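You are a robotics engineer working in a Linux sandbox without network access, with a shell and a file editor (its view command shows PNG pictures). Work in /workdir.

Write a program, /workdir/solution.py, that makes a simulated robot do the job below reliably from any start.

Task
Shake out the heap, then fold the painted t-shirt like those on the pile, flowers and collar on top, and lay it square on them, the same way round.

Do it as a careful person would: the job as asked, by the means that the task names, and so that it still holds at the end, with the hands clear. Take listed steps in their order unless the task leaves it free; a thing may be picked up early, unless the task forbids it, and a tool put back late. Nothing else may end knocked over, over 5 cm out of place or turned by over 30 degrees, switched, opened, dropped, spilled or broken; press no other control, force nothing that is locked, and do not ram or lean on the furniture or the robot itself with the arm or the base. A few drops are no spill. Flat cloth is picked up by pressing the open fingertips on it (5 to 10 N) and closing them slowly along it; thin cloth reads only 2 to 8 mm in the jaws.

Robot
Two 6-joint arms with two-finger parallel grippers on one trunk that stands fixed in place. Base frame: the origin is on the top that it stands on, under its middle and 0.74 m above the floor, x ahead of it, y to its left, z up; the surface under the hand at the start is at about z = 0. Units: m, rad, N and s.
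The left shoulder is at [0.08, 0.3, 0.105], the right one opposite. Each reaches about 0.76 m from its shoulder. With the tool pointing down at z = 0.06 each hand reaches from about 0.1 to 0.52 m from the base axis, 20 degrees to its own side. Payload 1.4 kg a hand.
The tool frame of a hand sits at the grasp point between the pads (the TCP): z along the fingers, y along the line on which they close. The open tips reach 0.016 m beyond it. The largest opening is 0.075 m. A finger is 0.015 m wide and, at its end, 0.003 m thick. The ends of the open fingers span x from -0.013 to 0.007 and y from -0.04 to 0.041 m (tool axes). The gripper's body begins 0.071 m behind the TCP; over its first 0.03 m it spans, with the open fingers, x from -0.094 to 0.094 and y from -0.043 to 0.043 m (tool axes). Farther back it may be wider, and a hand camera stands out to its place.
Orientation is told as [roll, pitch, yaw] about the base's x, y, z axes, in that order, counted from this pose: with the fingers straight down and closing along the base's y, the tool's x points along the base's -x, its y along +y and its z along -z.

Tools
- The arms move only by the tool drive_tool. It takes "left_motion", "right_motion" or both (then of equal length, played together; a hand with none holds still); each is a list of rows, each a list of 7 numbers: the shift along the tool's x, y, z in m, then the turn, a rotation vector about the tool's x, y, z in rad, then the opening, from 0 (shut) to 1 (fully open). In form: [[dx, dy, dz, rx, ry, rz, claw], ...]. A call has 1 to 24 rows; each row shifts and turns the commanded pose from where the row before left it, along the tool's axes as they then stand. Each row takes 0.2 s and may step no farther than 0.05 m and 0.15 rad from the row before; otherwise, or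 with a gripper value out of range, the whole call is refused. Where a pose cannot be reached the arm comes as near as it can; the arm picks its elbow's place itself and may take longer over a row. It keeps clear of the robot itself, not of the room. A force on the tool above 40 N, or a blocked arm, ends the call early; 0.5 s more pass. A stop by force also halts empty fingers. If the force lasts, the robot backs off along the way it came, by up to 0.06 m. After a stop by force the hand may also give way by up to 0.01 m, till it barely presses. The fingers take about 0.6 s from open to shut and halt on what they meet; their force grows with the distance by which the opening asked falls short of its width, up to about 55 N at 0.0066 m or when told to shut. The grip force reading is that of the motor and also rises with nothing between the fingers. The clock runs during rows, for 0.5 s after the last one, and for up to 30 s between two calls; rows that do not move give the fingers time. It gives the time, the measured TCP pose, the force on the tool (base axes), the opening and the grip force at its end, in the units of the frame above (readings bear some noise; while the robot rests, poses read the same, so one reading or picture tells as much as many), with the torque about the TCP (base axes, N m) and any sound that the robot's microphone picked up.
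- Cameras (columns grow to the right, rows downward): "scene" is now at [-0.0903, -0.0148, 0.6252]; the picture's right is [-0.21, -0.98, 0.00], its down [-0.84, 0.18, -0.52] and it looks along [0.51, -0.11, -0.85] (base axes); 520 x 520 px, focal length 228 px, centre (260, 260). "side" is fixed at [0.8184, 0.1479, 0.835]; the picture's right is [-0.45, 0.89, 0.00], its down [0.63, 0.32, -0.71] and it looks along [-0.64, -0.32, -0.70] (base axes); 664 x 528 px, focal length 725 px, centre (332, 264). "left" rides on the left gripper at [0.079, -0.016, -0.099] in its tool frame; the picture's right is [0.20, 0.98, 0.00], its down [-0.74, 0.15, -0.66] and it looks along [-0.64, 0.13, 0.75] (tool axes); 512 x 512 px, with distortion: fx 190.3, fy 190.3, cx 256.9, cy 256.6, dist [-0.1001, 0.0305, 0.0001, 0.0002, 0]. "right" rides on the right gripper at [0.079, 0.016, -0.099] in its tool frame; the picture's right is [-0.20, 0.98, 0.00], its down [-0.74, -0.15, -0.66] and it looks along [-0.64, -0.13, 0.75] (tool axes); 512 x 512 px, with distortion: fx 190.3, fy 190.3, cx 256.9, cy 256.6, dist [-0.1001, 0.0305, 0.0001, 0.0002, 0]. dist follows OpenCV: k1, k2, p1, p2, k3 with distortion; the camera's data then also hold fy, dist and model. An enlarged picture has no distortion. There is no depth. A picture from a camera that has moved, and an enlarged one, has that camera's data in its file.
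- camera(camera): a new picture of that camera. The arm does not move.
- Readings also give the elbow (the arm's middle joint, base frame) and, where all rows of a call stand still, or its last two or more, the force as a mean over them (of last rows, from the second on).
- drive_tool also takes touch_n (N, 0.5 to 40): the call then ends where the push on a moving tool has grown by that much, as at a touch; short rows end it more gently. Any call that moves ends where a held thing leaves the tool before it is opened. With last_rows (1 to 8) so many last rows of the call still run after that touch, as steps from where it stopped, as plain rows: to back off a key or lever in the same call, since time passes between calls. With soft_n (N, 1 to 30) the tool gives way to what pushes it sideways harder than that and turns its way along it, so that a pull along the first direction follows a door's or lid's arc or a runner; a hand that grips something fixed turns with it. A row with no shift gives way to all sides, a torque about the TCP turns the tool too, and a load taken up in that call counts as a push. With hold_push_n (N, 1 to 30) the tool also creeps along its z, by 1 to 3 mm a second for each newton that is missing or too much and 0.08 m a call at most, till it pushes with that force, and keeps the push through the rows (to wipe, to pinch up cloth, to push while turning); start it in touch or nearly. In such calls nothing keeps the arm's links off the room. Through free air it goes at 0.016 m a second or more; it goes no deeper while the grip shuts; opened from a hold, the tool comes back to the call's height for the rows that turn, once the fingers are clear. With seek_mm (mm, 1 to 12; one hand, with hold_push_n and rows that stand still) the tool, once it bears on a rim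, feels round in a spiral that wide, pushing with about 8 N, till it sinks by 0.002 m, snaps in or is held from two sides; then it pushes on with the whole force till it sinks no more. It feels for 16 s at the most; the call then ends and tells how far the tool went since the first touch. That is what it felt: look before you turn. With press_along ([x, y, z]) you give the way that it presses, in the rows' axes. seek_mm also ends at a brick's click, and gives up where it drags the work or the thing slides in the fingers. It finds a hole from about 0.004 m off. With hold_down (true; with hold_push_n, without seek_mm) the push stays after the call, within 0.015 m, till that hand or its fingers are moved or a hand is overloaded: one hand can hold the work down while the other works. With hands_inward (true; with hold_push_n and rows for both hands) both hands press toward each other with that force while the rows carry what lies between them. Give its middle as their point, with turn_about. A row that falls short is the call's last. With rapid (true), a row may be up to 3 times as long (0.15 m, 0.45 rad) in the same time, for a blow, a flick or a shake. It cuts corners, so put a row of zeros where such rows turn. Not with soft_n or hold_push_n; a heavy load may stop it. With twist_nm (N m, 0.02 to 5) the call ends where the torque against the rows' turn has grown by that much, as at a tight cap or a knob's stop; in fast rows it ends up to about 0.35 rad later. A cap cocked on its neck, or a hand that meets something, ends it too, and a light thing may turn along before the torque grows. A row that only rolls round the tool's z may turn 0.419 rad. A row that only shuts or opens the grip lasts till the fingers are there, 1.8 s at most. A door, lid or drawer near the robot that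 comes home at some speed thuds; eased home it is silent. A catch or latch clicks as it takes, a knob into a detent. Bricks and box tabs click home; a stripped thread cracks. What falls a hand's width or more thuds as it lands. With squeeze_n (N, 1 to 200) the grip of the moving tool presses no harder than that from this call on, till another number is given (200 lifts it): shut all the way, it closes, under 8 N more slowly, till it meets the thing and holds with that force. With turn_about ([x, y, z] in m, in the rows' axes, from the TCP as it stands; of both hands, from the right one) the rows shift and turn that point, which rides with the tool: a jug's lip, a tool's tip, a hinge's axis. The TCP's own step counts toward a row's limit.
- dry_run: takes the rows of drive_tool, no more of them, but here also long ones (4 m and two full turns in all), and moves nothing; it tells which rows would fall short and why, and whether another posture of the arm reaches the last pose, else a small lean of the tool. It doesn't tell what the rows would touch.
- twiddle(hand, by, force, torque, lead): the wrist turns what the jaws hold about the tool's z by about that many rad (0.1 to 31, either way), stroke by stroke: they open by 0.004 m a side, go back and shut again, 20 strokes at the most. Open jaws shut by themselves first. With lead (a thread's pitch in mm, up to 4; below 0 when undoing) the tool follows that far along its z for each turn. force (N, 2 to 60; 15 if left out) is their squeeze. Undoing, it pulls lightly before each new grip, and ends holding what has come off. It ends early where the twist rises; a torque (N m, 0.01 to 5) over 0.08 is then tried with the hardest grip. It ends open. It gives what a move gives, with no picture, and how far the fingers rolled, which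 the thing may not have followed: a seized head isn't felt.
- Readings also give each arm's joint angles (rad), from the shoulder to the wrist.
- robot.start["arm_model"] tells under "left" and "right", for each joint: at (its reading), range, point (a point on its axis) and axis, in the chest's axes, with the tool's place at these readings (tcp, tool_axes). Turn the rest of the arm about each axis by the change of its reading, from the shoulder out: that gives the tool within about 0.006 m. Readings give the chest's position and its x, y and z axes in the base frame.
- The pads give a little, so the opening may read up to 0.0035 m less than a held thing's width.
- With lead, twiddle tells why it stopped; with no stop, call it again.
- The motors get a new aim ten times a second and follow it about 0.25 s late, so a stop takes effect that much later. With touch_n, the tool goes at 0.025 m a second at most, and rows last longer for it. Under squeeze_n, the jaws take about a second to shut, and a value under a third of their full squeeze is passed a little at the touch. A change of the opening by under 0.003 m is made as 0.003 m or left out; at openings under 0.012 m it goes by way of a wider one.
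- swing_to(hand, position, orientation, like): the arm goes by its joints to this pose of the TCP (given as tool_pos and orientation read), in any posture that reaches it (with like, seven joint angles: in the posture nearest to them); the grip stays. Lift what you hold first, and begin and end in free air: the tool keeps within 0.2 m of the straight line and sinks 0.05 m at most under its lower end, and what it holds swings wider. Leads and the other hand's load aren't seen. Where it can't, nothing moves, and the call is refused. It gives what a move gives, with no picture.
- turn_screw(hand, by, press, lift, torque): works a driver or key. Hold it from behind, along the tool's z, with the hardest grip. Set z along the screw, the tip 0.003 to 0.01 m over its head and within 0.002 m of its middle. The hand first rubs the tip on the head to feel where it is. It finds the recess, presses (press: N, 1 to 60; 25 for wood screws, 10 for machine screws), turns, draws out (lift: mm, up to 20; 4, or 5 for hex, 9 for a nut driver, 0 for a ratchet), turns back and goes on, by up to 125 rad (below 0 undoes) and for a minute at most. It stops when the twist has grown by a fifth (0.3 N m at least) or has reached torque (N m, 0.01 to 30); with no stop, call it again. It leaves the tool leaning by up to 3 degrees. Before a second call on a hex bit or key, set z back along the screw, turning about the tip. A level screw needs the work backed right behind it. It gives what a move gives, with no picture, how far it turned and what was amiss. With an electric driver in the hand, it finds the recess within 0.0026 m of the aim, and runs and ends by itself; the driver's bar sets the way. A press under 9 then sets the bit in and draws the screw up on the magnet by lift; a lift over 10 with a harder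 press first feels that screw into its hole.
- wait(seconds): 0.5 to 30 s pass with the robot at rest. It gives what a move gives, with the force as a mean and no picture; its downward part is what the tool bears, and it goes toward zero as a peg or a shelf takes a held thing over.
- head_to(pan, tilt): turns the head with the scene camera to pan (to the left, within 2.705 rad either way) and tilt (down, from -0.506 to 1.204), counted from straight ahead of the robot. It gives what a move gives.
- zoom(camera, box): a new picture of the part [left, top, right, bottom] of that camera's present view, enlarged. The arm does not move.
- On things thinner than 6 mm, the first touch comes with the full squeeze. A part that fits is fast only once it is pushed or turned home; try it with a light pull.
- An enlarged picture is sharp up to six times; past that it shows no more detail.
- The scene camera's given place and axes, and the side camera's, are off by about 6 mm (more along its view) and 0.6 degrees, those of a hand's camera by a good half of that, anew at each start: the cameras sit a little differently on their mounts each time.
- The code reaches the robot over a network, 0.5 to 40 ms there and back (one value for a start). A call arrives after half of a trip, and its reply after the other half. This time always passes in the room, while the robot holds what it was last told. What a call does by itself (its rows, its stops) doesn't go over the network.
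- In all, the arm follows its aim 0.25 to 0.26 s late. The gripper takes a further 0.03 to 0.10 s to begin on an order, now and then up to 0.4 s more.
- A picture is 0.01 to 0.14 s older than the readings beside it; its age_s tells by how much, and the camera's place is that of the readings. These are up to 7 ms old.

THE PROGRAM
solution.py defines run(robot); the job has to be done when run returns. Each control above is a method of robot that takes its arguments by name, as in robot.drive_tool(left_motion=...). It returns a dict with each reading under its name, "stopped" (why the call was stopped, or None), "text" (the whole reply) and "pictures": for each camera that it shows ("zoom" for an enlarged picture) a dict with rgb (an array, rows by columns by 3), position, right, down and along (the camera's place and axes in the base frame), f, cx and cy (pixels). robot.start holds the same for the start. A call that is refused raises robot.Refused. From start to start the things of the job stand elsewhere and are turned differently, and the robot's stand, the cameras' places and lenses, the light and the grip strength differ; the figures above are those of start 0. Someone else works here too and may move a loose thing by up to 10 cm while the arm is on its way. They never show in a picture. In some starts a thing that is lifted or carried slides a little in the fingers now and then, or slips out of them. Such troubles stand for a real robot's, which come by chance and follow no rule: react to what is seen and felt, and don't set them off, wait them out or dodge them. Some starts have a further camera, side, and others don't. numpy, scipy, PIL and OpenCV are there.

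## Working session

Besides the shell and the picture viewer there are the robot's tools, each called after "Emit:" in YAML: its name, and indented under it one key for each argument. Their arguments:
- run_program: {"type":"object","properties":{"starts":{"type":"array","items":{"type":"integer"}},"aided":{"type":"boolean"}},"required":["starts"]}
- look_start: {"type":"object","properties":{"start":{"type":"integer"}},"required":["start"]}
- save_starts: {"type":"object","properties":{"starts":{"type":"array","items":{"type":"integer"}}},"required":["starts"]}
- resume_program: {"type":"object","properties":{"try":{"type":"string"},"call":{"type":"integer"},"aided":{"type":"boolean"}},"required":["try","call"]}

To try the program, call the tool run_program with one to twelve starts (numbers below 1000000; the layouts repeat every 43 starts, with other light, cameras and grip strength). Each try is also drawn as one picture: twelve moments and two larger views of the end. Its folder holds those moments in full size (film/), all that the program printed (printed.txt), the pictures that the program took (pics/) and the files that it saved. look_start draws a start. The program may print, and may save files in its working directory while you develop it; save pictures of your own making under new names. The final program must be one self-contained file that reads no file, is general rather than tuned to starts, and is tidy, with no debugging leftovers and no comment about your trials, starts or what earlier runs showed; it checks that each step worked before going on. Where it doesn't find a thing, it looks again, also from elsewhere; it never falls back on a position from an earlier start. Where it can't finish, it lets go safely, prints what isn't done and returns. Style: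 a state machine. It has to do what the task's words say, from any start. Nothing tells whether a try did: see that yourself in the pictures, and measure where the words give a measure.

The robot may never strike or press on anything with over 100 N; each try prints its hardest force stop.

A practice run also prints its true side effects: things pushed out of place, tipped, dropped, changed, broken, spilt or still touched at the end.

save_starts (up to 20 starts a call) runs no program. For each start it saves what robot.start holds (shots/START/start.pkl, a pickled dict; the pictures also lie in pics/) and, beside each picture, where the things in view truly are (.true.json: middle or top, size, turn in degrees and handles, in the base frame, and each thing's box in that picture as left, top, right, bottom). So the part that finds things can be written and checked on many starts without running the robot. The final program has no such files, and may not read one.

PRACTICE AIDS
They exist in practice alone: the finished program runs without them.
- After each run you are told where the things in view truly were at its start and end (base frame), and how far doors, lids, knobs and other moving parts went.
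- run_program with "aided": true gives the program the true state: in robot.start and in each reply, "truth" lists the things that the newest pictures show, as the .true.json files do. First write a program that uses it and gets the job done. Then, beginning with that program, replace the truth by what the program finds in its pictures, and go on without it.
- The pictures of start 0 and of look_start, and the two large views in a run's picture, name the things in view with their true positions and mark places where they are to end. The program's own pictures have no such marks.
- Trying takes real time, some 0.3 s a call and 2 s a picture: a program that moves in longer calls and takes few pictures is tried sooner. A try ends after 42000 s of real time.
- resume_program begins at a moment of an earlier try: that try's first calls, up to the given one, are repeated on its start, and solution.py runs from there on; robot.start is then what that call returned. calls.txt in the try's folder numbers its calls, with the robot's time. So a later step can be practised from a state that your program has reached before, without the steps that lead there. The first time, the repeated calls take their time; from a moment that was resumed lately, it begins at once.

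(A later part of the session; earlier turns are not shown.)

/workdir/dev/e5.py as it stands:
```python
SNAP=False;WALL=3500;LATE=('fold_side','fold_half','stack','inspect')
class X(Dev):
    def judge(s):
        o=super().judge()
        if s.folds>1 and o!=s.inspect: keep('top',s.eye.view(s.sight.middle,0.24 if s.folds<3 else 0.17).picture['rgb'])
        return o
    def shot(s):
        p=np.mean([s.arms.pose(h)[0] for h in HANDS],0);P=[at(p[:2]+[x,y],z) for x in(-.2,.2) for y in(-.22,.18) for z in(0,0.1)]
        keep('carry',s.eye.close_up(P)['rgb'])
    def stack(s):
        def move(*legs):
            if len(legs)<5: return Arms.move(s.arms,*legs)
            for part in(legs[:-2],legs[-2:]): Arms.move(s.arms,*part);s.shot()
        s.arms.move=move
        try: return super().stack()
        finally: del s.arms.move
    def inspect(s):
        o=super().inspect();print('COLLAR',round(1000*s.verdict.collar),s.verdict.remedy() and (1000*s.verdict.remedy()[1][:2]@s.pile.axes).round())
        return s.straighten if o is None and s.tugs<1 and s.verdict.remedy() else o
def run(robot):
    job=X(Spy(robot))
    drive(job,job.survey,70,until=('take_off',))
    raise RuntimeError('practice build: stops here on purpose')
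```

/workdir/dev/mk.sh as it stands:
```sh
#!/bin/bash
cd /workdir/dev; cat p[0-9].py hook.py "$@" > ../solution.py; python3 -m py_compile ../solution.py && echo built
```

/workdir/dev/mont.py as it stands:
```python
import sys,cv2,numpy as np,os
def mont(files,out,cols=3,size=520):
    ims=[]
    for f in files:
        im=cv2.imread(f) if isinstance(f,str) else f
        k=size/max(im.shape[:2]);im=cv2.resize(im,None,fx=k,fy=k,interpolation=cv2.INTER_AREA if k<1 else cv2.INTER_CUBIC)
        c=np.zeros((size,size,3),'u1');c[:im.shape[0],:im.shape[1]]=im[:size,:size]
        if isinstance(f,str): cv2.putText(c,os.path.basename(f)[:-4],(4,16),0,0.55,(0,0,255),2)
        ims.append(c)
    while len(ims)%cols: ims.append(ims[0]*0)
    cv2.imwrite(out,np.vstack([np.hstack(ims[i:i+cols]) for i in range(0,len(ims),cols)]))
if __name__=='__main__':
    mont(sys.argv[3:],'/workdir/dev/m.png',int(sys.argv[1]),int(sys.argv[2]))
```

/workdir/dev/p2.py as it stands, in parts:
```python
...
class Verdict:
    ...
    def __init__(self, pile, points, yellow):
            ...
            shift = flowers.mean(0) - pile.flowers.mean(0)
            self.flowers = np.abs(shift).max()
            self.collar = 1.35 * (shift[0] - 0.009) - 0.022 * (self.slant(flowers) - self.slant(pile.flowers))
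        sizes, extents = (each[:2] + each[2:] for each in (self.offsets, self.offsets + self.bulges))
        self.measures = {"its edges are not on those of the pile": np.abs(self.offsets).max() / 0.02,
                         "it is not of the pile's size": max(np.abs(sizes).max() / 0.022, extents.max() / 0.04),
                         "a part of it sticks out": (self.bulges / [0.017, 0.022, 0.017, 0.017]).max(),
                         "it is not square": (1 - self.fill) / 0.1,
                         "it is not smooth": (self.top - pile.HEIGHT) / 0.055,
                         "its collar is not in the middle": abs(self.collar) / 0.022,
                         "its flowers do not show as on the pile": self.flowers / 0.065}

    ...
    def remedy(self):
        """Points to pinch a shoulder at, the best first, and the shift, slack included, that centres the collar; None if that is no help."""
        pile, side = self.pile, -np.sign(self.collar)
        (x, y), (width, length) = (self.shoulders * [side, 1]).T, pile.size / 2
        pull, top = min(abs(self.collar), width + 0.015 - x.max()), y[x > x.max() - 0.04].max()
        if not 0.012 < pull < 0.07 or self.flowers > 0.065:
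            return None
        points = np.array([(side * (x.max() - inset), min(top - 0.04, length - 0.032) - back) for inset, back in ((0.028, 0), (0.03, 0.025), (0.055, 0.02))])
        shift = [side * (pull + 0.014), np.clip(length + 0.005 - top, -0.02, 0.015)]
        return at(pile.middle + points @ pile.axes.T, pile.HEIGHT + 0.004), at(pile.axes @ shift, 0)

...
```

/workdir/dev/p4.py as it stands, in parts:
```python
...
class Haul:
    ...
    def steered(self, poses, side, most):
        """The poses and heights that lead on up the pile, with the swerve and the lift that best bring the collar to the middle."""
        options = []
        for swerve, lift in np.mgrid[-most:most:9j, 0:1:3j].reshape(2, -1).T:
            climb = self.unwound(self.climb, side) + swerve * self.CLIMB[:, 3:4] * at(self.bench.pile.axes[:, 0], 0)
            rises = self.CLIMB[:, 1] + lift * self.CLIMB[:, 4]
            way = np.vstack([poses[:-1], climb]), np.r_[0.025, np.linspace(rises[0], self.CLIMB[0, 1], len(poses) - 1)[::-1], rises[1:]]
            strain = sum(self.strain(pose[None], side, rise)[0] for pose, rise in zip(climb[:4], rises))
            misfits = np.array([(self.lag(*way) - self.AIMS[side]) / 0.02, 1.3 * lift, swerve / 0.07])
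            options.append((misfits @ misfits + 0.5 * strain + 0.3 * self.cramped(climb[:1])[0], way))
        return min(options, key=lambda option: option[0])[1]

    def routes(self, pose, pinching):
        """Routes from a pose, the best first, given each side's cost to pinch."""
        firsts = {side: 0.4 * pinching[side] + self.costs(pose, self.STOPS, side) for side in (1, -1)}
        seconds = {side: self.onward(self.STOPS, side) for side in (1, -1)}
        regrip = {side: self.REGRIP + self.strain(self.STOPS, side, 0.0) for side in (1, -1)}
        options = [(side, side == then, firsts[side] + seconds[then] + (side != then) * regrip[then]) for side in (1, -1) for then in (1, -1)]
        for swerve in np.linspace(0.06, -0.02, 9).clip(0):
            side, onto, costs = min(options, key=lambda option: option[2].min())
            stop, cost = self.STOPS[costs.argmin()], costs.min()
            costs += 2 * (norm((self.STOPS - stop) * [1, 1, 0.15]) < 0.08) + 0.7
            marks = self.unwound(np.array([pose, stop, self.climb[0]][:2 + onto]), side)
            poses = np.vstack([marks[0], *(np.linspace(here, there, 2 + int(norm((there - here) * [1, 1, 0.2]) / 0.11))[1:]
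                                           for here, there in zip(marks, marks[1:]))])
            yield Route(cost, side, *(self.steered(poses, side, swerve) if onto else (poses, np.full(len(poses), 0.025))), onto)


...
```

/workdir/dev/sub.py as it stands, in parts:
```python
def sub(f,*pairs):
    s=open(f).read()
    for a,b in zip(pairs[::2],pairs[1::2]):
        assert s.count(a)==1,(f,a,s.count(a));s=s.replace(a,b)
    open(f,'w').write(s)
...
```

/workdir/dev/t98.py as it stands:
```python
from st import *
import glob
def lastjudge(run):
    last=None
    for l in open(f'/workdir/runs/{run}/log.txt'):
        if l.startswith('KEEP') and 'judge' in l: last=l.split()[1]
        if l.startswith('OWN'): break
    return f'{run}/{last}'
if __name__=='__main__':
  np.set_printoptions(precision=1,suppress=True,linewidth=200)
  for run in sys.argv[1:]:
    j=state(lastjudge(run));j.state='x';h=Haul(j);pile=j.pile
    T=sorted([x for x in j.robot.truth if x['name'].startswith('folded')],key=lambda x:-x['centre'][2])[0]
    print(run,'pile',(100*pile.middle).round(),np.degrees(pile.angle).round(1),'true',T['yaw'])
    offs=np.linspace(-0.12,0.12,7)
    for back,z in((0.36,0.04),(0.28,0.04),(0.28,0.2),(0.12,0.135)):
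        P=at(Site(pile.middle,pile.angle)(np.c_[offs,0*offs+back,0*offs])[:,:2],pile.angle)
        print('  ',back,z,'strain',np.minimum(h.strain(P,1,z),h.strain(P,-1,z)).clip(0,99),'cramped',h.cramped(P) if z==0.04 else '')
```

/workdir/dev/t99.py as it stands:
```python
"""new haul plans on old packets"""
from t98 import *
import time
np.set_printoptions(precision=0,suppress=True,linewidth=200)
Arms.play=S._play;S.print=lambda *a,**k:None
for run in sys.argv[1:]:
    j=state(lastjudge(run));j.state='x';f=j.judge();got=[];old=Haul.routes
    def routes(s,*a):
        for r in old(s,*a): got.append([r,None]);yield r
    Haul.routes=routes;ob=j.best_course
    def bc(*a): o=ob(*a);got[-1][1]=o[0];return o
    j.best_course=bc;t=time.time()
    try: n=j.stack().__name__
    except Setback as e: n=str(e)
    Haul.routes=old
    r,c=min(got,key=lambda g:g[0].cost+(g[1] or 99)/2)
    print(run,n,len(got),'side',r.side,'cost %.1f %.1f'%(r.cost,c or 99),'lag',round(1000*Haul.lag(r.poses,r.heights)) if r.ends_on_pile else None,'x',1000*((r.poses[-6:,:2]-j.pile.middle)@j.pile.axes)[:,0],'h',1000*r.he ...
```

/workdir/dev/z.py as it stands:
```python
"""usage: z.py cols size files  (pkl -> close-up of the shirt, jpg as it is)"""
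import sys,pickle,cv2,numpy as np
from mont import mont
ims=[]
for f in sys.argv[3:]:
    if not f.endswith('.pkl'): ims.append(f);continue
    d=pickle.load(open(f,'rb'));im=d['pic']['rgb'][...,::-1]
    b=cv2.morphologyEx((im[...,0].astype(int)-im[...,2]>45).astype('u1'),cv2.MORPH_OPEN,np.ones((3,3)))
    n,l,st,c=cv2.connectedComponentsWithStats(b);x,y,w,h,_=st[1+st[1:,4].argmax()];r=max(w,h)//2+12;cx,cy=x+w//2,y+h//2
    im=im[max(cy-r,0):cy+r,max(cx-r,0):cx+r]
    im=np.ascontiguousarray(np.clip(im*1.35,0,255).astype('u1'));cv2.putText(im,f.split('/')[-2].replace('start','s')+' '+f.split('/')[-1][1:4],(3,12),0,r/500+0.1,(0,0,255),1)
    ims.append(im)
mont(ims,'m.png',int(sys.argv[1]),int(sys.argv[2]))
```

Emit:
run_program:
  starts: [17,18,38,32,16,19,1,41,29,9,2,11]
  aided: true

```text
start 17: the program crashed; ended at 211 s after 149 calls; force stops 0; side effects: none; picture: runs/102_start17/film.png
truly, at the start (base frame, m): painted t-shirt middle [0.187, -0.034, 0.028], its own corners (two of the hem, then the upper outer ends) [[0.171, -0.098, 0.002], [0.257, -0.067, 0.002], [0.283, -0.036, 0.001], [0.106, -0.08, 0.001]], the middle of its top edge [0.206, 0.066, 0.002], 20% lying open; folded blue t-shirt middle [0.49, -0.306, 0.031], turned 134.0 degrees; folded blue t-shirt middle [0.49, -0.314, 0.01], turned 131.0 degrees
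truly, at the end (base frame, m): painted t-shirt middle [0.201, -0.089, 0.015], its own corners (two of the hem, then the upper outer ends) [[0.115, 0.133, 0.005], [0.131, 0.097, 0.002], [0.35, -0.143, 0.003], [0.303, -0.101, 0.006]], the middle of its top edge [0.282, -0.267, 0.005], 31% lying open; folded blue t-shirt middle [0.488, -0.305, 0.031], turned 132.0 degrees; folded blue t-shirt middle [0.491, -0.315, 0.01], turned 131.0 degrees
Traceback (most recent call last):
  File "solution.py", line 2223, in run
    raise RuntimeError('practice build: stops here on purpose')
RuntimeError: practice build: stops here on purpose

start 18: the program crashed; ended at 218 s after 144 calls; force stops 0; side effects: none; picture: runs/102_start18/film.png
truly, at the start (base frame, m): painted t-shirt middle [0.246, -0.032, 0.027], its own corners (two of the hem, then the upper outer ends) [[0.24, -0.04, 0.001], [0.294, -0.017, 0.001], [0.331, -0.002, 0.002], [0.162, -0.066, 0.001]], the middle of its top edge [0.351, -0.055, 0.003], 24% lying open; folded blue t-shirt middle [0.604, -0.247, 0.031], turned 135.0 degrees; folded blue t-shirt middle [0.605, -0.255, 0.01], turned 133.0 degrees
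truly, at the end (base frame, m): painted t-shirt middle [0.264, 0.001, 0.004], its own corners (two of the hem, then the upper outer ends) [[0.207, -0.23, 0.02], [0.447, -0.196, 0.007], [0.473, 0.15, 0.004], [0.188, 0.101, 0.008]], the middle of its top edge [0.216, 0.193, 0.002], 87% lying open; folded blue t-shirt middle [0.604, -0.247, 0.031], turned 135.0 degrees; folded blue t-shirt middle [0.605, -0.255, 0.01], turned 133.0 degrees
Traceback (most recent call last):
  File "solution.py", line 2223, in run
    raise RuntimeError('practice build: stops here on purpose')
RuntimeError: practice build: stops here on purpose

start 38: the program crashed; ended at 216 s after 141 calls; force stops 0; side effects: none; picture: runs/102_start38/film.png
truly, at the start (base frame, m): painted t-shirt middle [0.248, -0.034, 0.027], its own corners (two of the hem, then the upper outer ends) [[0.243, -0.044, 0.001], [0.292, -0.011, 0.001], [0.326, 0.01, 0.002], [0.17, -0.083, 0.001]], the middle of its top edge [0.355, -0.039, 0.003], 25% lying open; folded blue t-shirt middle [0.573, -0.227, 0.031], turned 133.0 degrees; folded blue t-shirt middle [0.573, -0.235, 0.01], turned 130.0 degrees
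truly, at the end (base frame, m): painted t-shirt middle [0.248, 0.023, 0.004], its own corners (two of the hem, then the upper outer ends) [[0.21, -0.231, 0.026], [0.461, -0.143, 0.005], [0.434, 0.2, 0.002], [0.155, 0.117, 0.016]], the middle of its top edge [0.172, 0.207, 0.002], 88% lying open; folded blue t-shirt middle [0.573, -0.227, 0.031], turned 133.0 degrees; folded blue t-shirt middle [0.573, -0.235, 0.01], turned 130.0 degrees
Traceback (most recent call last):
  File "solution.py", line 2223, in run
    raise RuntimeError('practice build: stops here on purpose')
RuntimeError: practice build: stops here on purpose

start 32: the program crashed; ended at 216 s after 138 calls; force stops 0; side effects: none; picture: runs/102_start32/film.png
truly, at the start (base frame, m): painted t-shirt middle [0.255, -0.032, 0.028], its own corners (two of the hem, then the upper outer ends) [[0.219, -0.087, 0.002], [0.311, -0.086, 0.002], [0.345, -0.065, 0.001], [0.163, -0.05, 0.001]], the middle of its top edge [0.305, 0.057, 0.002], 20% lying open; folded blue t-shirt middle [0.612, -0.22, 0.031], turned 126.0 degrees; folded blue t-shirt middle [0.611, -0.229, 0.01], turned 123.0 degrees
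truly, at the end (base frame, m): painted t-shirt middle [0.254, 0.03, 0.009], its own corners (two of the hem, then the upper outer ends) [[0.342, 0.043, 0.008], [0.314, -0.21, 0.006], [0.461, 0.015, 0.001], [0.115, 0.163, 0.013]], the middle of its top edge [0.265, 0.169, 0.002], 57% lying open; folded blue t-shirt middle [0.612, -0.22, 0.031], turned 126.0 degrees; folded blue t-shirt middle [0.611, -0.229, 0.01], turned 123.0 degrees
Traceback (most recent call last):
  File "solution.py", line 2223, in run
    raise RuntimeError('practice build: stops here on purpose')
RuntimeError: practice build: stops here on purpose

start 16: the program crashed; ended at 207 s after 152 calls; force stops 0; side effects: none; picture: runs/102_start16/film.png
truly, at the start (base frame, m): painted t-shirt middle [0.273, -0.037, 0.027], its own corners (two of the hem, then the upper outer ends) [[0.282, -0.041, 0.001], [0.247, 0.005, 0.001], [0.223, 0.038, 0.002], [0.327, -0.111, 0.001]], the middle of its top edge [0.27, 0.07, 0.003], 24% lying open; folded blue t-shirt middle [0.535, -0.264, 0.031], turned 153.0 degrees; folded blue t-shirt middle [0.538, -0.272, 0.01], turned 150.0 degrees
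truly, at the end (base frame, m): painted t-shirt middle [0.287, -0.05, 0.009], its own corners (two of the hem, then the upper outer ends) [[0.12, 0.137, 0.013], [0.279, 0.137, 0.002], [0.42, -0.103, 0.001], [0.368, -0.028, 0.007]], the middle of its top edge [0.343, -0.245, 0.017], 54% lying open; folded blue t-shirt middle [0.535, -0.264, 0.031], turned 153.0 degrees; folded blue t-shirt middle [0.538, -0.272, 0.01], turned 150.0 degrees
Traceback (most recent call last):
  File "solution.py", line 2223, in run
    raise RuntimeError('practice build: stops here on purpose')
RuntimeError: practice build: stops here on purpose

start 19: the program crashed; ended at 203 s after 143 calls; force stops 0; side effects: none; picture: runs/102_start19/film.png
truly, at the start (base frame, m): painted t-shirt middle [0.286, -0.058, 0.028], its own corners (two of the hem, then the upper outer ends) [[0.221, -0.058, 0.002], [0.272, -0.134, 0.002], [0.308, -0.152, 0.001], [0.222, 0.009, 0.001]], the middle of its top edge [0.388, -0.052, 0.002], 20% lying open; folded blue t-shirt middle [0.511, -0.262, 0.031], turned 145.0 degrees; folded blue t-shirt middle [0.513, -0.27, 0.01], turned 142.0 degrees
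truly, at the end (base frame, m): painted t-shirt middle [0.234, 0.02, 0.005], its own corners (two of the hem, then the upper outer ends) [[0.209, -0.206, 0.016], [0.407, -0.18, 0.002], [0.445, 0.167, 0.002], [0.169, 0.112, 0.013]], the middle of its top edge [0.188, 0.212, 0.002], 83% lying open; folded blue t-shirt middle [0.511, -0.262, 0.031], turned 145.0 degrees; folded blue t-shirt middle [0.513, -0.27, 0.01], turned 142.0 degrees
Traceback (most recent call last):
  File "solution.py", line 2223, in run
    raise RuntimeError('practice build: stops here on purpose')
RuntimeError: practice build: stops here on purpose

start 1: the program crashed; ended at 348 s after 216 calls; force stops 0; side effects: none; picture: runs/102_start1/film.png
truly, at the start (base frame, m): painted t-shirt middle [0.253, -0.017, 0.028], its own corners (two of the hem, then the upper outer ends) [[0.199, 0.02, 0.002], [0.199, -0.072, 0.002], [0.219, -0.107, 0.001], [0.238, 0.075, 0.001]], the middle of its top edge [0.341, -0.069, 0.002], 20% lying open; folded blue t-shirt middle [0.513, -0.234, 0.031], turned 154.0 degrees; folded blue t-shirt middle [0.516, -0.242, 0.01], turned 151.0 degrees
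truly, at the end (base frame, m): painted t-shirt middle [0.534, -0.218, 0.057], its own corners (two of the hem, then the upper outer ends) [[0.586, -0.311, 0.047], [0.489, -0.289, 0.049], [0.479, -0.218, 0.062], [0.584, -0.3, 0.054]], the middle of its top edge [0.459, -0.293, 0.047], 28% lying open; folded blue t-shirt middle [0.513, -0.234, 0.031], turned 154.0 degrees; folded blue t-shirt middle [0.516, -0.242, 0.01], turned 151.0 degrees
Traceback (most recent call last):
  File "solution.py", line 2223, in run
    raise RuntimeError('practice build: stops here on purpose')
RuntimeError: practice build: stops here on purpose

start 41: the program crashed; ended at 225 s after 143 calls; force stops 0; side effects: none; picture: runs/102_start41/film.png
truly, at the start (base frame, m): painted t-shirt middle [0.361, -0.192, 0.028], its own corners (two of the hem, then the upper outer ends) [[0.317, -0.144, 0.002], [0.296, -0.233, 0.002], [0.308, -0.272, 0.001], [0.367, -0.099, 0.001]], the middle of its top edge [0.435, -0.262, 0.002], 20% lying open; folded blue t-shirt middle [0.658, -0.341, 0.031], turned 142.0 degrees; folded blue t-shirt middle [0.659, -0.349, 0.01], turned 139.0 degrees
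truly, at the end (base frame, m): painted t-shirt middle [0.184, -0.034, 0.015], its own corners (two of the hem, then the upper outer ends) [[0.189, -0.223, 0.005], [0.343, -0.16, 0.012], [0.197, -0.135, 0.006], [0.204, 0.119, 0.003]], the middle of its top edge [0.18, 0.1, 0.011], 39% lying open; folded blue t-shirt middle [0.658, -0.341, 0.031], turned 142.0 degrees; folded blue t-shirt middle [0.659, -0.349, 0.01], turned 139.0 degrees
Traceback (most recent call last):
  File "solution.py", line 2223, in run
    raise RuntimeError('practice build: stops here on purpose')
RuntimeError: practice build: stops here on purpose

start 29: the program crashed; ended at 224 s after 140 calls; force stops 0; side effects: none; picture: runs/102_start29/film.png
truly, at the start (base frame, m): painted t-shirt middle [0.213, 0.117, 0.028], its own corners (two of the hem, then the upper outer ends) [[0.278, 0.119, 0.002], [0.225, 0.193, 0.002], [0.188, 0.21, 0.001], [0.28, 0.052, 0.001]], the middle of its top edge [0.111, 0.107, 0.002], 20% lying open; folded blue t-shirt middle [0.548, 0.177, 0.031], turned 161.0 degrees; folded blue t-shirt middle [0.552, 0.169, 0.01], turned 158.0 degrees
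truly, at the end (base frame, m): painted t-shirt middle [0.37, -0.164, 0.006], its own corners (two of the hem, then the upper outer ends) [[0.095, -0.175, 0.021], [0.369, -0.054, 0.006], [0.588, -0.343, 0.015], [0.31, 0.052, 0.009]], the middle of its top edge [0.519, -0.103, 0.002], 64% lying open; folded blue t-shirt middle [0.549, 0.177, 0.031], turned 161.0 degrees; folded blue t-shirt middle [0.552, 0.17, 0.01], turned 158.0 degrees; teal painted ornament middle [0.522, -0.405, 0.59], turned 180.0 degrees
Traceback (most recent call last):
  File "solution.py", line 2223, in run
    raise RuntimeError('practice build: stops here on purpose')
RuntimeError: practice build: stops here on purpose

start 9: the program crashed; ended at 295 s after 195 calls; force stops 0; side effects: none; picture: runs/102_start9/film.png
truly, at the start (base frame, m): painted t-shirt middle [0.186, 0.112, 0.027], its own corners (two of the hem, then the upper outer ends) [[0.179, 0.104, 0.001], [0.234, 0.123, 0.001], [0.273, 0.135, 0.002], [0.099, 0.084, 0.001]], the middle of its top edge [0.289, 0.08, 0.003], 24% lying open; folded blue t-shirt middle [0.496, 0.227, 0.031], turned 166.0 degrees; folded blue t-shirt middle [0.5, 0.221, 0.01], turned 164.0 degrees
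truly, at the end (base frame, m): painted t-shirt middle [0.499, 0.235, 0.057], its own corners (two of the hem, then the upper outer ends) [[0.532, 0.143, 0.051], [0.443, 0.18, 0.047], [0.468, 0.23, 0.069], [0.48, 0.201, 0.046]], the middle of its top edge [0.471, 0.125, 0.043], 28% lying open; folded blue t-shirt middle [0.496, 0.227, 0.031], turned 166.0 degrees; folded blue t-shirt middle [0.501, 0.221, 0.01], turned 164.0 degrees
Traceback (most recent call last):
  File "solution.py", line 2223, in run
    raise RuntimeError('practice build: stops here on purpose')
RuntimeError: practice build: stops here on purpose

start 2: the program crashed; ended at 184 s after 129 calls; force stops 0; side effects: none; picture: runs/102_start2/film.png
truly, at the start (base frame, m): painted t-shirt middle [0.194, 0.111, 0.028], its own corners (two of the hem, then the upper outer ends) [[0.149, 0.063, 0.002], [0.24, 0.049, 0.002], [0.278, 0.064, 0.001], [0.101, 0.109, 0.001]], the middle of its top edge [0.258, 0.19, 0.002], 20% lying open; folded blue t-shirt middle [0.542, 0.139, 0.031], turned 162.0 degrees; folded blue t-shirt middle [0.546, 0.131, 0.01], turned 159.0 degrees; pink painted ornament middle [0.412, -0.405, 0.56], turned -110.0 degrees
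truly, at the end (base frame, m): painted t-shirt middle [0.339, -0.156, 0.006], its own corners (two of the hem, then the upper outer ends) [[0.343, -0.05, 0.015], [0.076, -0.164, 0.002], [0.273, 0.054, 0.001], [0.554, -0.331, 0.004]], the middle of its top edge [0.489, -0.076, 0.002], 65% lying open; folded blue t-shirt middle [0.542, 0.139, 0.031], turned 162.0 degrees; folded blue t-shirt middle [0.546, 0.131, 0.01], turned 159.0 degrees
Traceback (most recent call last):
  File "solution.py", line 2223, in run
    raise RuntimeError('practice build: stops here on purpose')
RuntimeError: practice build: stops here on purpose

start 11: the program crashed; ended at 222 s after 146 calls; force stops 0; side effects: none; picture: runs/102_start11/film.png
truly, at the start (base frame, m): painted t-shirt middle [0.187, 0.146, 0.027], its own corners (two of the hem, then the upper outer ends) [[0.182, 0.136, 0.001], [0.231, 0.168, 0.001], [0.266, 0.188, 0.002], [0.108, 0.098, 0.001]], the middle of its top edge [0.294, 0.139, 0.003], 24% lying open; folded blue t-shirt middle [0.38, 0.403, 0.031], turned -131.0 degrees; folded blue t-shirt middle [0.388, 0.404, 0.01], turned -134.0 degrees
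truly, at the end (base frame, m): painted t-shirt middle [0.313, 0.0, 0.008], its own corners (two of the hem, then the upper outer ends) [[0.333, 0.081, 0.016], [0.092, 0.093, 0.002], [0.349, 0.22, 0.004], [0.44, -0.209, 0.001]], the middle of its top edge [0.475, -0.003, 0.002], 59% lying open; folded blue t-shirt middle [0.38, 0.403, 0.031], turned -131.0 degrees; folded blue t-shirt middle [0.388, 0.404, 0.01], turned -134.0 degrees
Traceback (most recent call last):
  File "solution.py", line 2223, in run
    raise RuntimeError('practice build: stops here on purpose')
RuntimeError: practice build: stops here on purpose
```

```bash
cd /workdir/runs; for r in 102_* 101_start17 101_start18 101_start38; do echo "$r: $(grep -E "^(STATE|SETBACK|LOOK judge)" $r/log.txt | awk '/^STATE/{ if($2!="judge") printf "%s@%s ", $2, $8} /^LOOK/{printf "(%s) ", $3} /^SETBACK/{printf "!%s_%s_%s ", $3,$4,$5}')"; grep -E "^(OWN|CHECK|COLLAR|BOX|Traceback)" $r/log.txt | grep -v XX | cut -c1-230; done
```

```text
102_start1: survey@15 (area) take_corner@217 shake_out@533 lay_across@1066 (5.9) spread@1589 rehang@1589 lay_across@1781 (2.7) spread@2162 (1.8) spread@2653 (1.3) fold_side@3431 (5.6) fold_half@3845 (area) stack@4636 inspect@5928 straighten@5952 inspect@6196 
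BOX [ 0.246 -0.03 ] 15.0 [0.182 0.419 0.948 0.006]
BOX [ 0.294 -0.203] -169.0 [0.18  0.217 0.887 0.004]
OWN corners [[-87, -113, 52], [86, -116, 55], [91, 68, 45], [-78, 80, 71]] neck [41, 74, 53] hem,cuffs [[-84, 35, 51], [-1, 59, 48], [46, -1, 66], [-71, 13, 50]] top 0.097 est [1, 0, 0]
CHECK off [  8. -24.   1.  11.] bulge [15. 13.  5.  5.] [1.2 0.7 0.9 0.  1.  2.9 0.8] REDO
COLLAR 65 [-28.  15.]
OWN corners [[-92, -112, 47], [73, -110, 76], [76, 70, 43], [-103, 86, 52]] neck [23, 77, 47] hem,cuffs [[-99, 37, 47], [-3, 60, 49], [38, 1, 62], [-93, 28, 54]] top 0.106 est [1, 0, 0]
CHECK off [  1. -27.  17.   1.] bulge [20. 18. 14.  8.] [ 1.3  1.3  1.2 -0.3  1.1  1.8  0.5] REDO
COLLAR 39 None
102_start11: survey@16 (area) take_corner@125 shake_out@311 lay_across@1038 (11.0) take_corner@1743 shake_out@1899 lay_across@2480 (7.7) take_corner@3340 shake_out@3530 lay_across@4169 (6.2) 
102_start16: survey@14 (area) take_corner@168 shake_out@366 lay_across@999 (8.1) take_corner@1740 shake_out@1897 lay_across@2431 (8.0) take_corner@2978 shake_out@3145 lay_across@3765 (6.0) 
102_start17: survey@13 (area) take_corner@123 shake_out@387 lay_across@973 (4.2) spread@1453 rehang@1453 take_corner@1453 shake_out@1653 lay_across@2347 (area) take_corner@2963 shake_out@3427 lay_across@3954 (area) 
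102_start18: survey@15 (area) take_corner@120 shake_out@338 lay_across@1021 (3.9) spread@1818 rehang@1818 lay_across@2007 (5.2) spread@2558 (2.1) spread@3106 (1.2) 
102_start19: survey@12 (area) take_corner@120 shake_out@391 !shirt's_tail_is recover@774 (area) take_corner@964 shake_out@1413 lay_across@2022 (2.6) spread@2552 rehang@2552 lay_across@2721 (4.4) spread@3232 (1.4) 
102_start2: survey@15 (area) take_corner@167 shake_out@471 lay_across@1231 (area) take_corner@1975 shake_out@2311 lay_across@3022 (3.0) 
102_start29: survey@15 (area) take_corner@119 shake_out@351 lay_across@889 (7.8) take_corner@1463 shake_out@1631 lay_across@2196 (9.0) take_corner@2932 shake_out@3081 lay_across@3917 (2.4) 
102_start32: survey@16 (area) take_corner@208 !in_row_3 recover@445 (area) take_corner@479 shake_out@1019 lay_across@1724 (6.3) spread@2310 !in_row_5 recover@2845 (area) take_corner@3163 shake_out@3380 lay_across@3946 (5.7) 
102_start38: survey@12 (area) take_corner@115 shake_out@330 lay_across@1027 (4.9) spread@1831 rehang@1831 lay_across@2009 (5.7) spread@2545 (3.0) spread@3142 (1.4) 
102_start41: survey@14 (area) take_corner@260 shake_out@474 lay_across@1390 (4.7) spread@2107 rehang@2107 take_corner@2107 shake_out@2272 lay_across@2771 (6.5) spread@3174 (12.5) 
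102_start9: survey@12 (area) take_corner@114 shake_out@338 lay_across@1003 (4.2) spread@1631 rehang@1631 take_corner@1631 shake_out@1784 lay_across@2243 (2.2) spread@2700 (1.8) fold_side@3304 (6.3) fold_half@3915 (area) stack@4630 inspect@5381 straighten@5395 inspect@5690 
BOX [0.284 0.036] 38.0 [0.181 0.428 0.932 0.002]
BOX [ 0.392 -0.11 ] -148.0 [0.178 0.218 0.874 0.007]
OWN corners [[80, -115, 55], [107, 91, 37], [-51, 103, 66], [-93, -101, 62]] neck [36, 92, 43] hem,cuffs [[-17, 59, 51], [40, 59, 47], [43, -2, 74], [20, 8, 47]] top 0.08 est [3, 4, 0]
CHECK off [ 24. -16. -13.   1.] bulge [ 3. 15. 22. 10.] [ 1.2  0.9  1.3 -0.2  0.7  1.8  0.6] REDO
COLLAR 40 [-42.  15.]
OWN corners [[74, -96, 73], [86, 93, 46], [-95, 108, 50], [-97, -103, 61]] neck [0, 105, 43] hem,cuffs [[-55, 73, 51], [40, 58, 47], [28, 4, 69], [9, 29, 46]] top 0.102 est [3, 3, 0]
CHECK off [ 7. -6.  9. -6.] bulge [20.  8.  5.  7.] [ 0.5  1.   1.2 -0.2  1.   0.2  0.5] REDO
COLLAR 5 None
101_start17: survey@16 (area) take_corner@129 shake_out@398 lay_across@944 (5.0) spread@1440 rehang@1440 take_corner@1440 shake_out@1572 lay_across@2026 (2.4) spread@2438 (1.5) fold_side@2935 (6.3) fold_half@3501 (area) stack@4078 inspect@4853 
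BOX [ 0.236 -0.02 ] 11.0 [0.178 0.421 0.953 0.002]
BOX [ 0.262 -0.204] -175.0 [0.172 0.219 0.901 0.009]
OWN corners [[82, -113, 63], [117, 76, 50], [-74, 108, 69], [-95, -98, 58]] neck [29, 107, 43] hem,cuffs [[-109, 28, 40], [-11, 45, 55], [53, 18, 67], [-67, 72, 51]] top 0.086 est [-3, 4, 0]
CHECK off [15. -4. -5. 13.] bulge [23. 13. 10.  5.] [ 0.7  1.   1.3 -0.2  0.7  1.5  0.4] REDO
101_start18: survey@15 (area) take_corner@125 shake_out@335 lay_across@941 (4.7) spread@1478 rehang@1478 lay_across@1619 (6.8) spread@2048 rehang@2048 take_corner@2048 shake_out@2201 lay_across@2568 (1.7) spread@2954 (1.5) spread@3381 (1.3) fold_side@3827 (5.5) fold_half@4097 (area) stack@4568 inspect@5175 
BOX [ 0.268 -0.003] 13.0 [0.185 0.423 0.963 0.001]
BOX [ 0.307 -0.195] -175.0 [0.181 0.209 0.946 0.03 ]
OWN corners [[96, -112, 59], [94, 88, 44], [-51, 116, 58], [-57, -126, 45]] neck [38, 98, 43] hem,cuffs [[8, 6, 50], [44, 4, 48], [38, 7, 66], [-12, 62, 45]] top 0.1 est [-2, 4, 0]
CHECK off [ 16.  -3. -22.  22.] bulge [ 8. 10.  8.  8.] [1.1 0.9 0.5 0.3 0.9 2.1 0.4] REDO
101_start38: survey@12 (area) take_corner@113 shake_out@350 lay_across@1036 (5.9) spread@1576 rehang@1576 lay_across@1704 (8.7) spread@2072 (3.0) spread@2689 (1.1) spread@3121 (1.3) fold_side@3618 (5.8) fold_half@3913 (area) stack@4395 inspect@5165 
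BOX [ 0.275 -0.018] 12.0 [0.182 0.425 0.953 0.009]
BOX [ 0.308 -0.207] -173.0 [0.178 0.217 0.933 0.007]
OWN corners [[84, -119, 60], [126, 62, 37], [-61, 115, 53], [-89, -97, 44]] neck [51, 97, 43] hem,cuffs [[-46, 47, 51], [20, 42, 55], [72, 20, 65], [-61, 54, 46]] top 0.094 est [0, 3, 0]
CHECK off [10. -7. -6.  8.] bulge [18. 13. 14.  3.] [0.5 0.9 1.  0.1 0.8 2.  0.4] REDO
```

```bash
cd /workdir/dev; for r in ../runs/102_*; do echo $r $(stat -c %y $r/cal.pkl $r/log.txt | cut -c12-19); done; R=../runs; python3 z.py 7 280 $(for s in 1 9; do ls $R/102_start$s/k*_top.jpg | tail -1; ls $R/102_start$s/k*_carry.jpg | tail -2;  ls $R/102_start$s/k*_{inspect,relief}.jpg; done)
```

```text
../runs/102_start1 23:21:46 01:01:41
../runs/102_start11 23:20:15 00:39:30
../runs/102_start16 23:21:31 00:30:29
../runs/102_start17 23:20:47 00:34:23
../runs/102_start18 23:20:44 00:18:34
../runs/102_start19 23:20:08 00:20:51
../runs/102_start2 23:21:30 00:18:14
../runs/102_start29 23:20:07 00:32:41
../runs/102_start32 23:21:37 00:32:23
../runs/102_start38 23:20:30 00:19:52
../runs/102_start41 23:22:28 00:32:09
../runs/102_start9 23:20:35 00:53:47
```

View /workdir/dev/m.png

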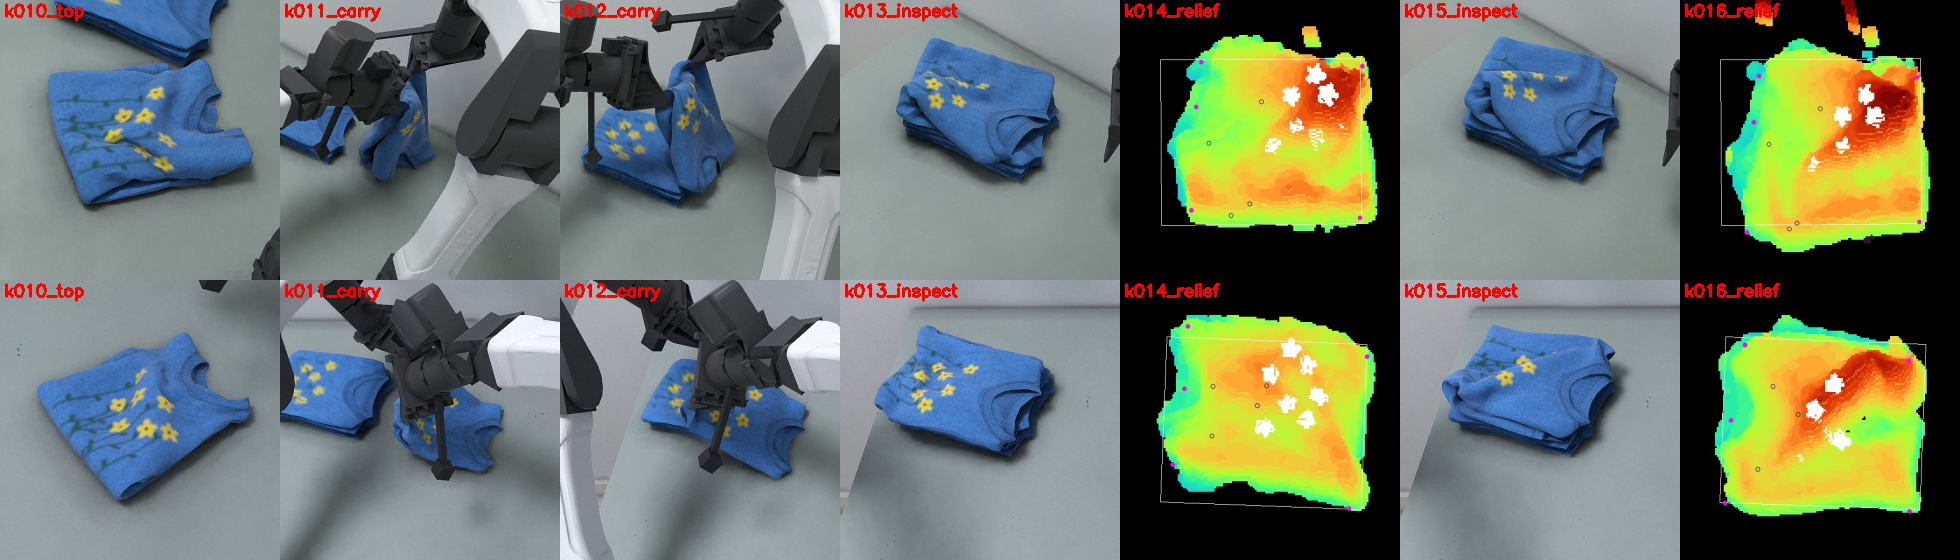

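```bash
cd /workdir/dev; grep -h -B3 "^SETBACK" ../runs/102_start32/log.txt | cut -c1-420; python3 t99.py 102_start9 102_start1; R=../runs; python3 z.py 7 280 $(for s in 17 11 16 29 41 32; do ls $R/102_start$s/k*_judge.jpg | tail -3; done) $(ls $R/102_start2/k*_judge.jpg | tail -2)
```

```text
  [81 drive_tool wall 99 dt 2.3 t 87.1] L [0.3187, -0.0867, 0.0244] F[-1.0, 2.4, 10.9] w 0.0
  [lag [  3.   8. -36.] tip [ 0.313 -0.086  0.007] 0
  [82 drive_tool wall 55 dt 1.9 t 89.0] L [0.3248, -0.0929, 0.0474] F[1.3, 0.1, 0.7] w 0.0 !! ['stopped in row 3 (left hand): the held thing left the tool; the commanded pose is now the measured one']
SETBACK stopped in row 3 (left hand): the held thing left the tool; the commanded pose is now the measured one
--
  [111 drive_tool wall 102 dt 2.5 t 164.9] L [0.4485, 0.1958, 0.3152] F[-4.6, -6.0, -5.3] w 0.0047 R [0.3895, -0.0303, 0.2899] F[0.9, 6.0, -0.2] w 0.0064
  [lag [14. 30. 11.] [-11. -42.  -7.] tip [0.454 0.191 0.3  ] [ 0.395 -0.032  0.271] 0
  [112 drive_tool wall 83 dt 2.1 t 167.0] L [0.3094, 0.1929, 0.4686] F[0.5, 1.1, 0.0] w 0.0 R [0.4185, -0.1809, 0.3967] F[-1.6, -1.1, -2.9] w 0.005 !! ['stopped in row 5 (left hand): the held thing left the tool; the commanded pose is now the measured one']
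SETBACK stopped in row 5 (left hand): the held thing left the tool; the commanded pose is now the measured one
102_start9 inspect 2 side -1 cost 2.3 3.1 lag 28 x [36. 45. 45. 27.  7.  2.] h [100. 115. 135.] t 3
102_start1 inspect 2 side 1 cost 7.5 5.3 lag 13 x [-16. -40. -45. -27.  -7.  -2.] h [170. 180. 170.] t 4
```

View /workdir/dev/m.png

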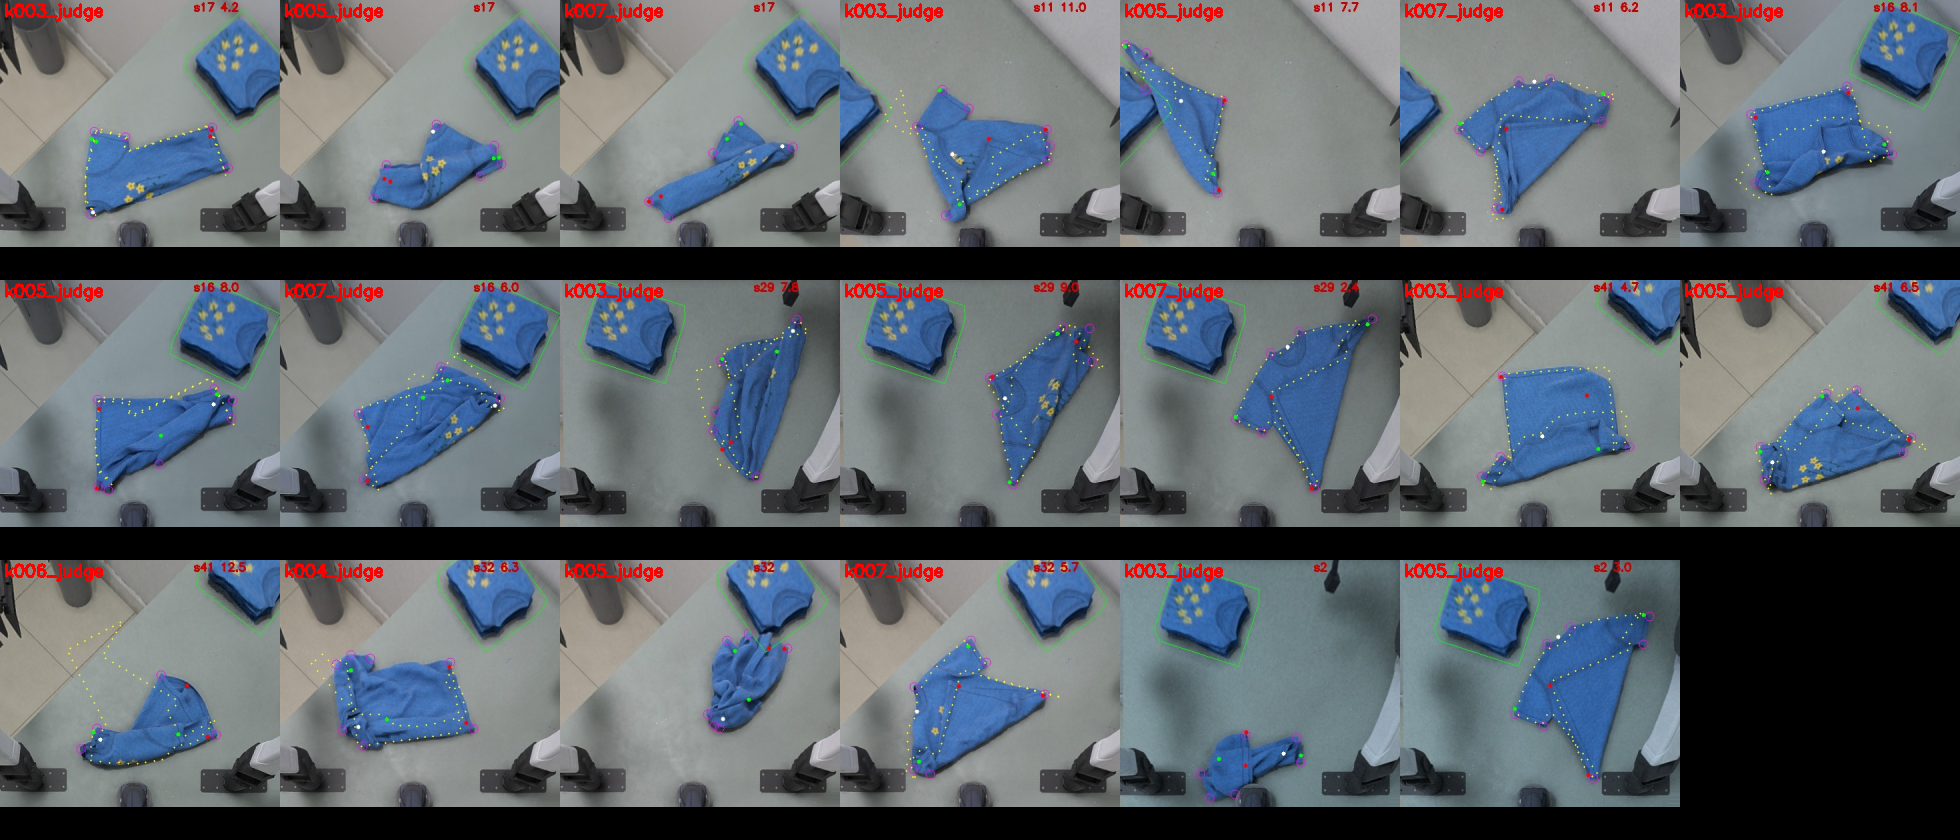

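```bash
cd /workdir/dev; grep -E "^(STATE|SITE|SPAN|PINCH)" ../runs/102_start2/log.txt | cut -c1-170; grep -h SPAN ../runs/102_start{17,11,16,29,41}/log.txt | awk '{print $2,$(NF-1),$NF}' | tr '\n' ';'; python3 - <<'E'
from sub import *
sub('p4.py','1.3 * lift, swerve / 0.07','1.6 * lift, swerve / 0.03','np.linspace(0.06, -0.02, 9)','np.linspace(0.048, -0.016, 9)')
sub('p2.py','''[side * (pull + 0.014), np.clip(length + 0.005 - top, -0.02, 0.015)]''','''[side * (pull + 0.007), np.clip(length + 0.005 - top, -0.012, 0) - 0.3 * pull]''',
'''        pull, top = min(abs(self.collar), width + 0.015 - x.max()), y[x > x.max() - 0.04].max()
        if not 0.012 < pull < 0.07 or''','''        pull, top = min(0.8 * abs(self.collar), width + 0.012 - x.max()), y[x > x.max() - 0.04].max()
        if not 0.009 < pull < 0.05 or''','(self.top - pile.HEIGHT) / 0.055','(self.top - pile.HEIGHT) / 0.047')
E
./mk.sh e3.py e5.py
(python3 t99.py 101_start17 101_start18 101_start20 101_start38 101_start41 101_start7 101_start29 102_start9 > a.txt 2>&1 &  python3 t99.py 098_start0 098_start32 097_start24 097_start8 097_start4 097_start2 091_start16 102_start1 > b.txt 2>&1; wait); cat a.txt b.txt
```

```text
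STATE survey call 6 t 7.5 wall 15
STATE judge call 85 t 92.1 wall 164
STATE take_corner call 86 t 92.1 wall 167
SITE ['left'] [ 0.3   -0.015] -80.0 0.01 cpu 0.06
SITE ['right'] [0.18 0.18] 140.0 0.11 cpu 0.08
PINCH {'left': (array([0.092, 0.084]), array([-0.01,  0.21, -1.51]))}
STATE shake_out call 90 t 102.0 wall 471
PINCH {'right': (array([0.301, 0.286]), array([ 0.73, -0.11, -0.12]))}
STATE lay_across call 98 t 118.4 wall 1231
SITE ['left', 'right'] [0.3  0.09] 20.0 0.05 cpu 0.04
SPAN 0.297 [[0.1, -0.3, 1.4], [0.5, -0.3, -0.0]] w [0.0023, 0.0039]
SITE ['left', 'right'] [0.12 0.  ] 20.0 0.43 cpu 0.13
STATE judge call 104 t 132.5 wall 1897
STATE take_corner call 106 t 134.8 wall 1975
SITE ['left'] [ 0.3   -0.015] -80.0 0.01 cpu 0.06
SITE ['right'] [0.18 0.18] 140.0 0.11 cpu 0.07
PINCH {'left': (array([0.17, 0.04]), array([-0.02,  0.1 ,  1.8 ]))}
STATE shake_out call 110 t 143.5 wall 2311
PINCH {'right': (array([0.191, 0.024]), array([ 0.  , -0.  ,  0.07]))}
STATE lay_across call 118 t 164.4 wall 3022
SITE ['left', 'right'] [0.3  0.09] 20.0 0.05 cpu 0.06
SPAN 0.5 [[0.4, -0.1, 0.4], [0.2, 0.1, -1.1]] w [0.0035, 0.0031]
SITE ['left', 'right'] [ 0.315 -0.24 ] 72.0 3.74 cpu 0.15
STATE judge call 127 t 180.0 wall 3564
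0.437 [0.0035, 0.0035];0.399 [0.0035, 0.0062];0.45 [0.0035, 0.0031];0.395 [0.0038, 0.0034];0.5 [0.0038, 0.0046];0.457 [0.0034, 0.0046];0.4 [0.0039, 0.0029];0.488 [0.0022, 0.0034];0.449 [0.003, 0.004];0.495 [0.0019, 0.0034];0.487 [0.0038, 0.0049];0.5 [0.0027, 0.0049];0.445 [0.005, 0.0012];0.467 [0.0019, 0.0019];0.4 [0.0043, 0.0036];built
101_start17 inspect 2 side 1 cost 6.4 6.1 lag 23 x [-19. -24. -24. -14.  -4.  -1.] h [170. 180. 170.] t 7
101_start18 inspect 2 side 1 cost 5.0 6.0 lag 36 x [  1. -19. -24. -14.  -4.  -1.] h [135. 148. 153.] t 4
101_start20 inspect 2 side 1 cost 3.2 3.4 lag 18 x [-10. -12. -12.  -7.  -2.  -1.] h [100. 115. 135.] t 8
101_start38 inspect 2 side 1 cost 4.3 4.5 lag 28 x [-19. -24. -24. -14.  -4.  -1.] h [135. 148. 153.] t 7
101_start41 inspect 3 side 1 cost 11.8 7.8 lag 68 x [120.  30.   0.  -0.   0.   0.] h [170. 180. 170.] t 9
101_start7 inspect 3 side 1 cost 6.1 9.0 lag 26 x [-10. -12. -12.  -7.  -2.  -1.] h [170. 180. 170.] t 6
101_start29 inspect 4 side -1 cost 2.9 4.3 lag 23 x [13. 16. 16. 10.  2.  1.] h [100. 115. 135.] t 10
102_start9 inspect 2 side -1 cost 2.3 3.3 lag 15 x [19. 24. 24. 14.  4.  1.] h [100. 115. 135.] t 4
098_start0 inspect 2 side 1 cost 7.7 5.4 lag 46 x [ 61.  -4. -24. -14.  -4.  -1.] h [170. 180. 170.] t 8
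098_start32 inspect 2 side 1 cost 4.1 4.8 lag 23 x [-19. -24. -24. -14.  -4.  -1.] h [135. 148. 153.] t 4
097_start24 inspect 2 side -1 cost 2.5 3.8 lag 40 x [-0.  0.  0. -0. -0.  0.] h [100. 115. 135.] t 8
097_start8 inspect 2 side -1 cost 2.8 3.8 lag 51 x [ 10.  -7. -12.  -7.  -2.  -1.] h [100. 115. 135.] t 8
097_start4 inspect 2 side -1 cost 1.4 2.7 lag 42 x [-0. -0.  0. -0.  0.  0.] h [100. 115. 135.] t 7
097_start2 inspect 2 side -1 cost 2.5 5.5 lag 18 x [19. 24. 24. 14.  4.  1.] h [100. 115. 135.] t 5
091_start16 judge 5 side -1 cost 12.7 3.5 lag None x [239. 271. 303. 335. 366.] h [25. 25.] t 17
102_start1 inspect 2 side 1 cost 7.5 5.0 lag 32 x [  1. -19. -24. -14.  -4.  -1.] h [170. 180. 170.] t 4
```

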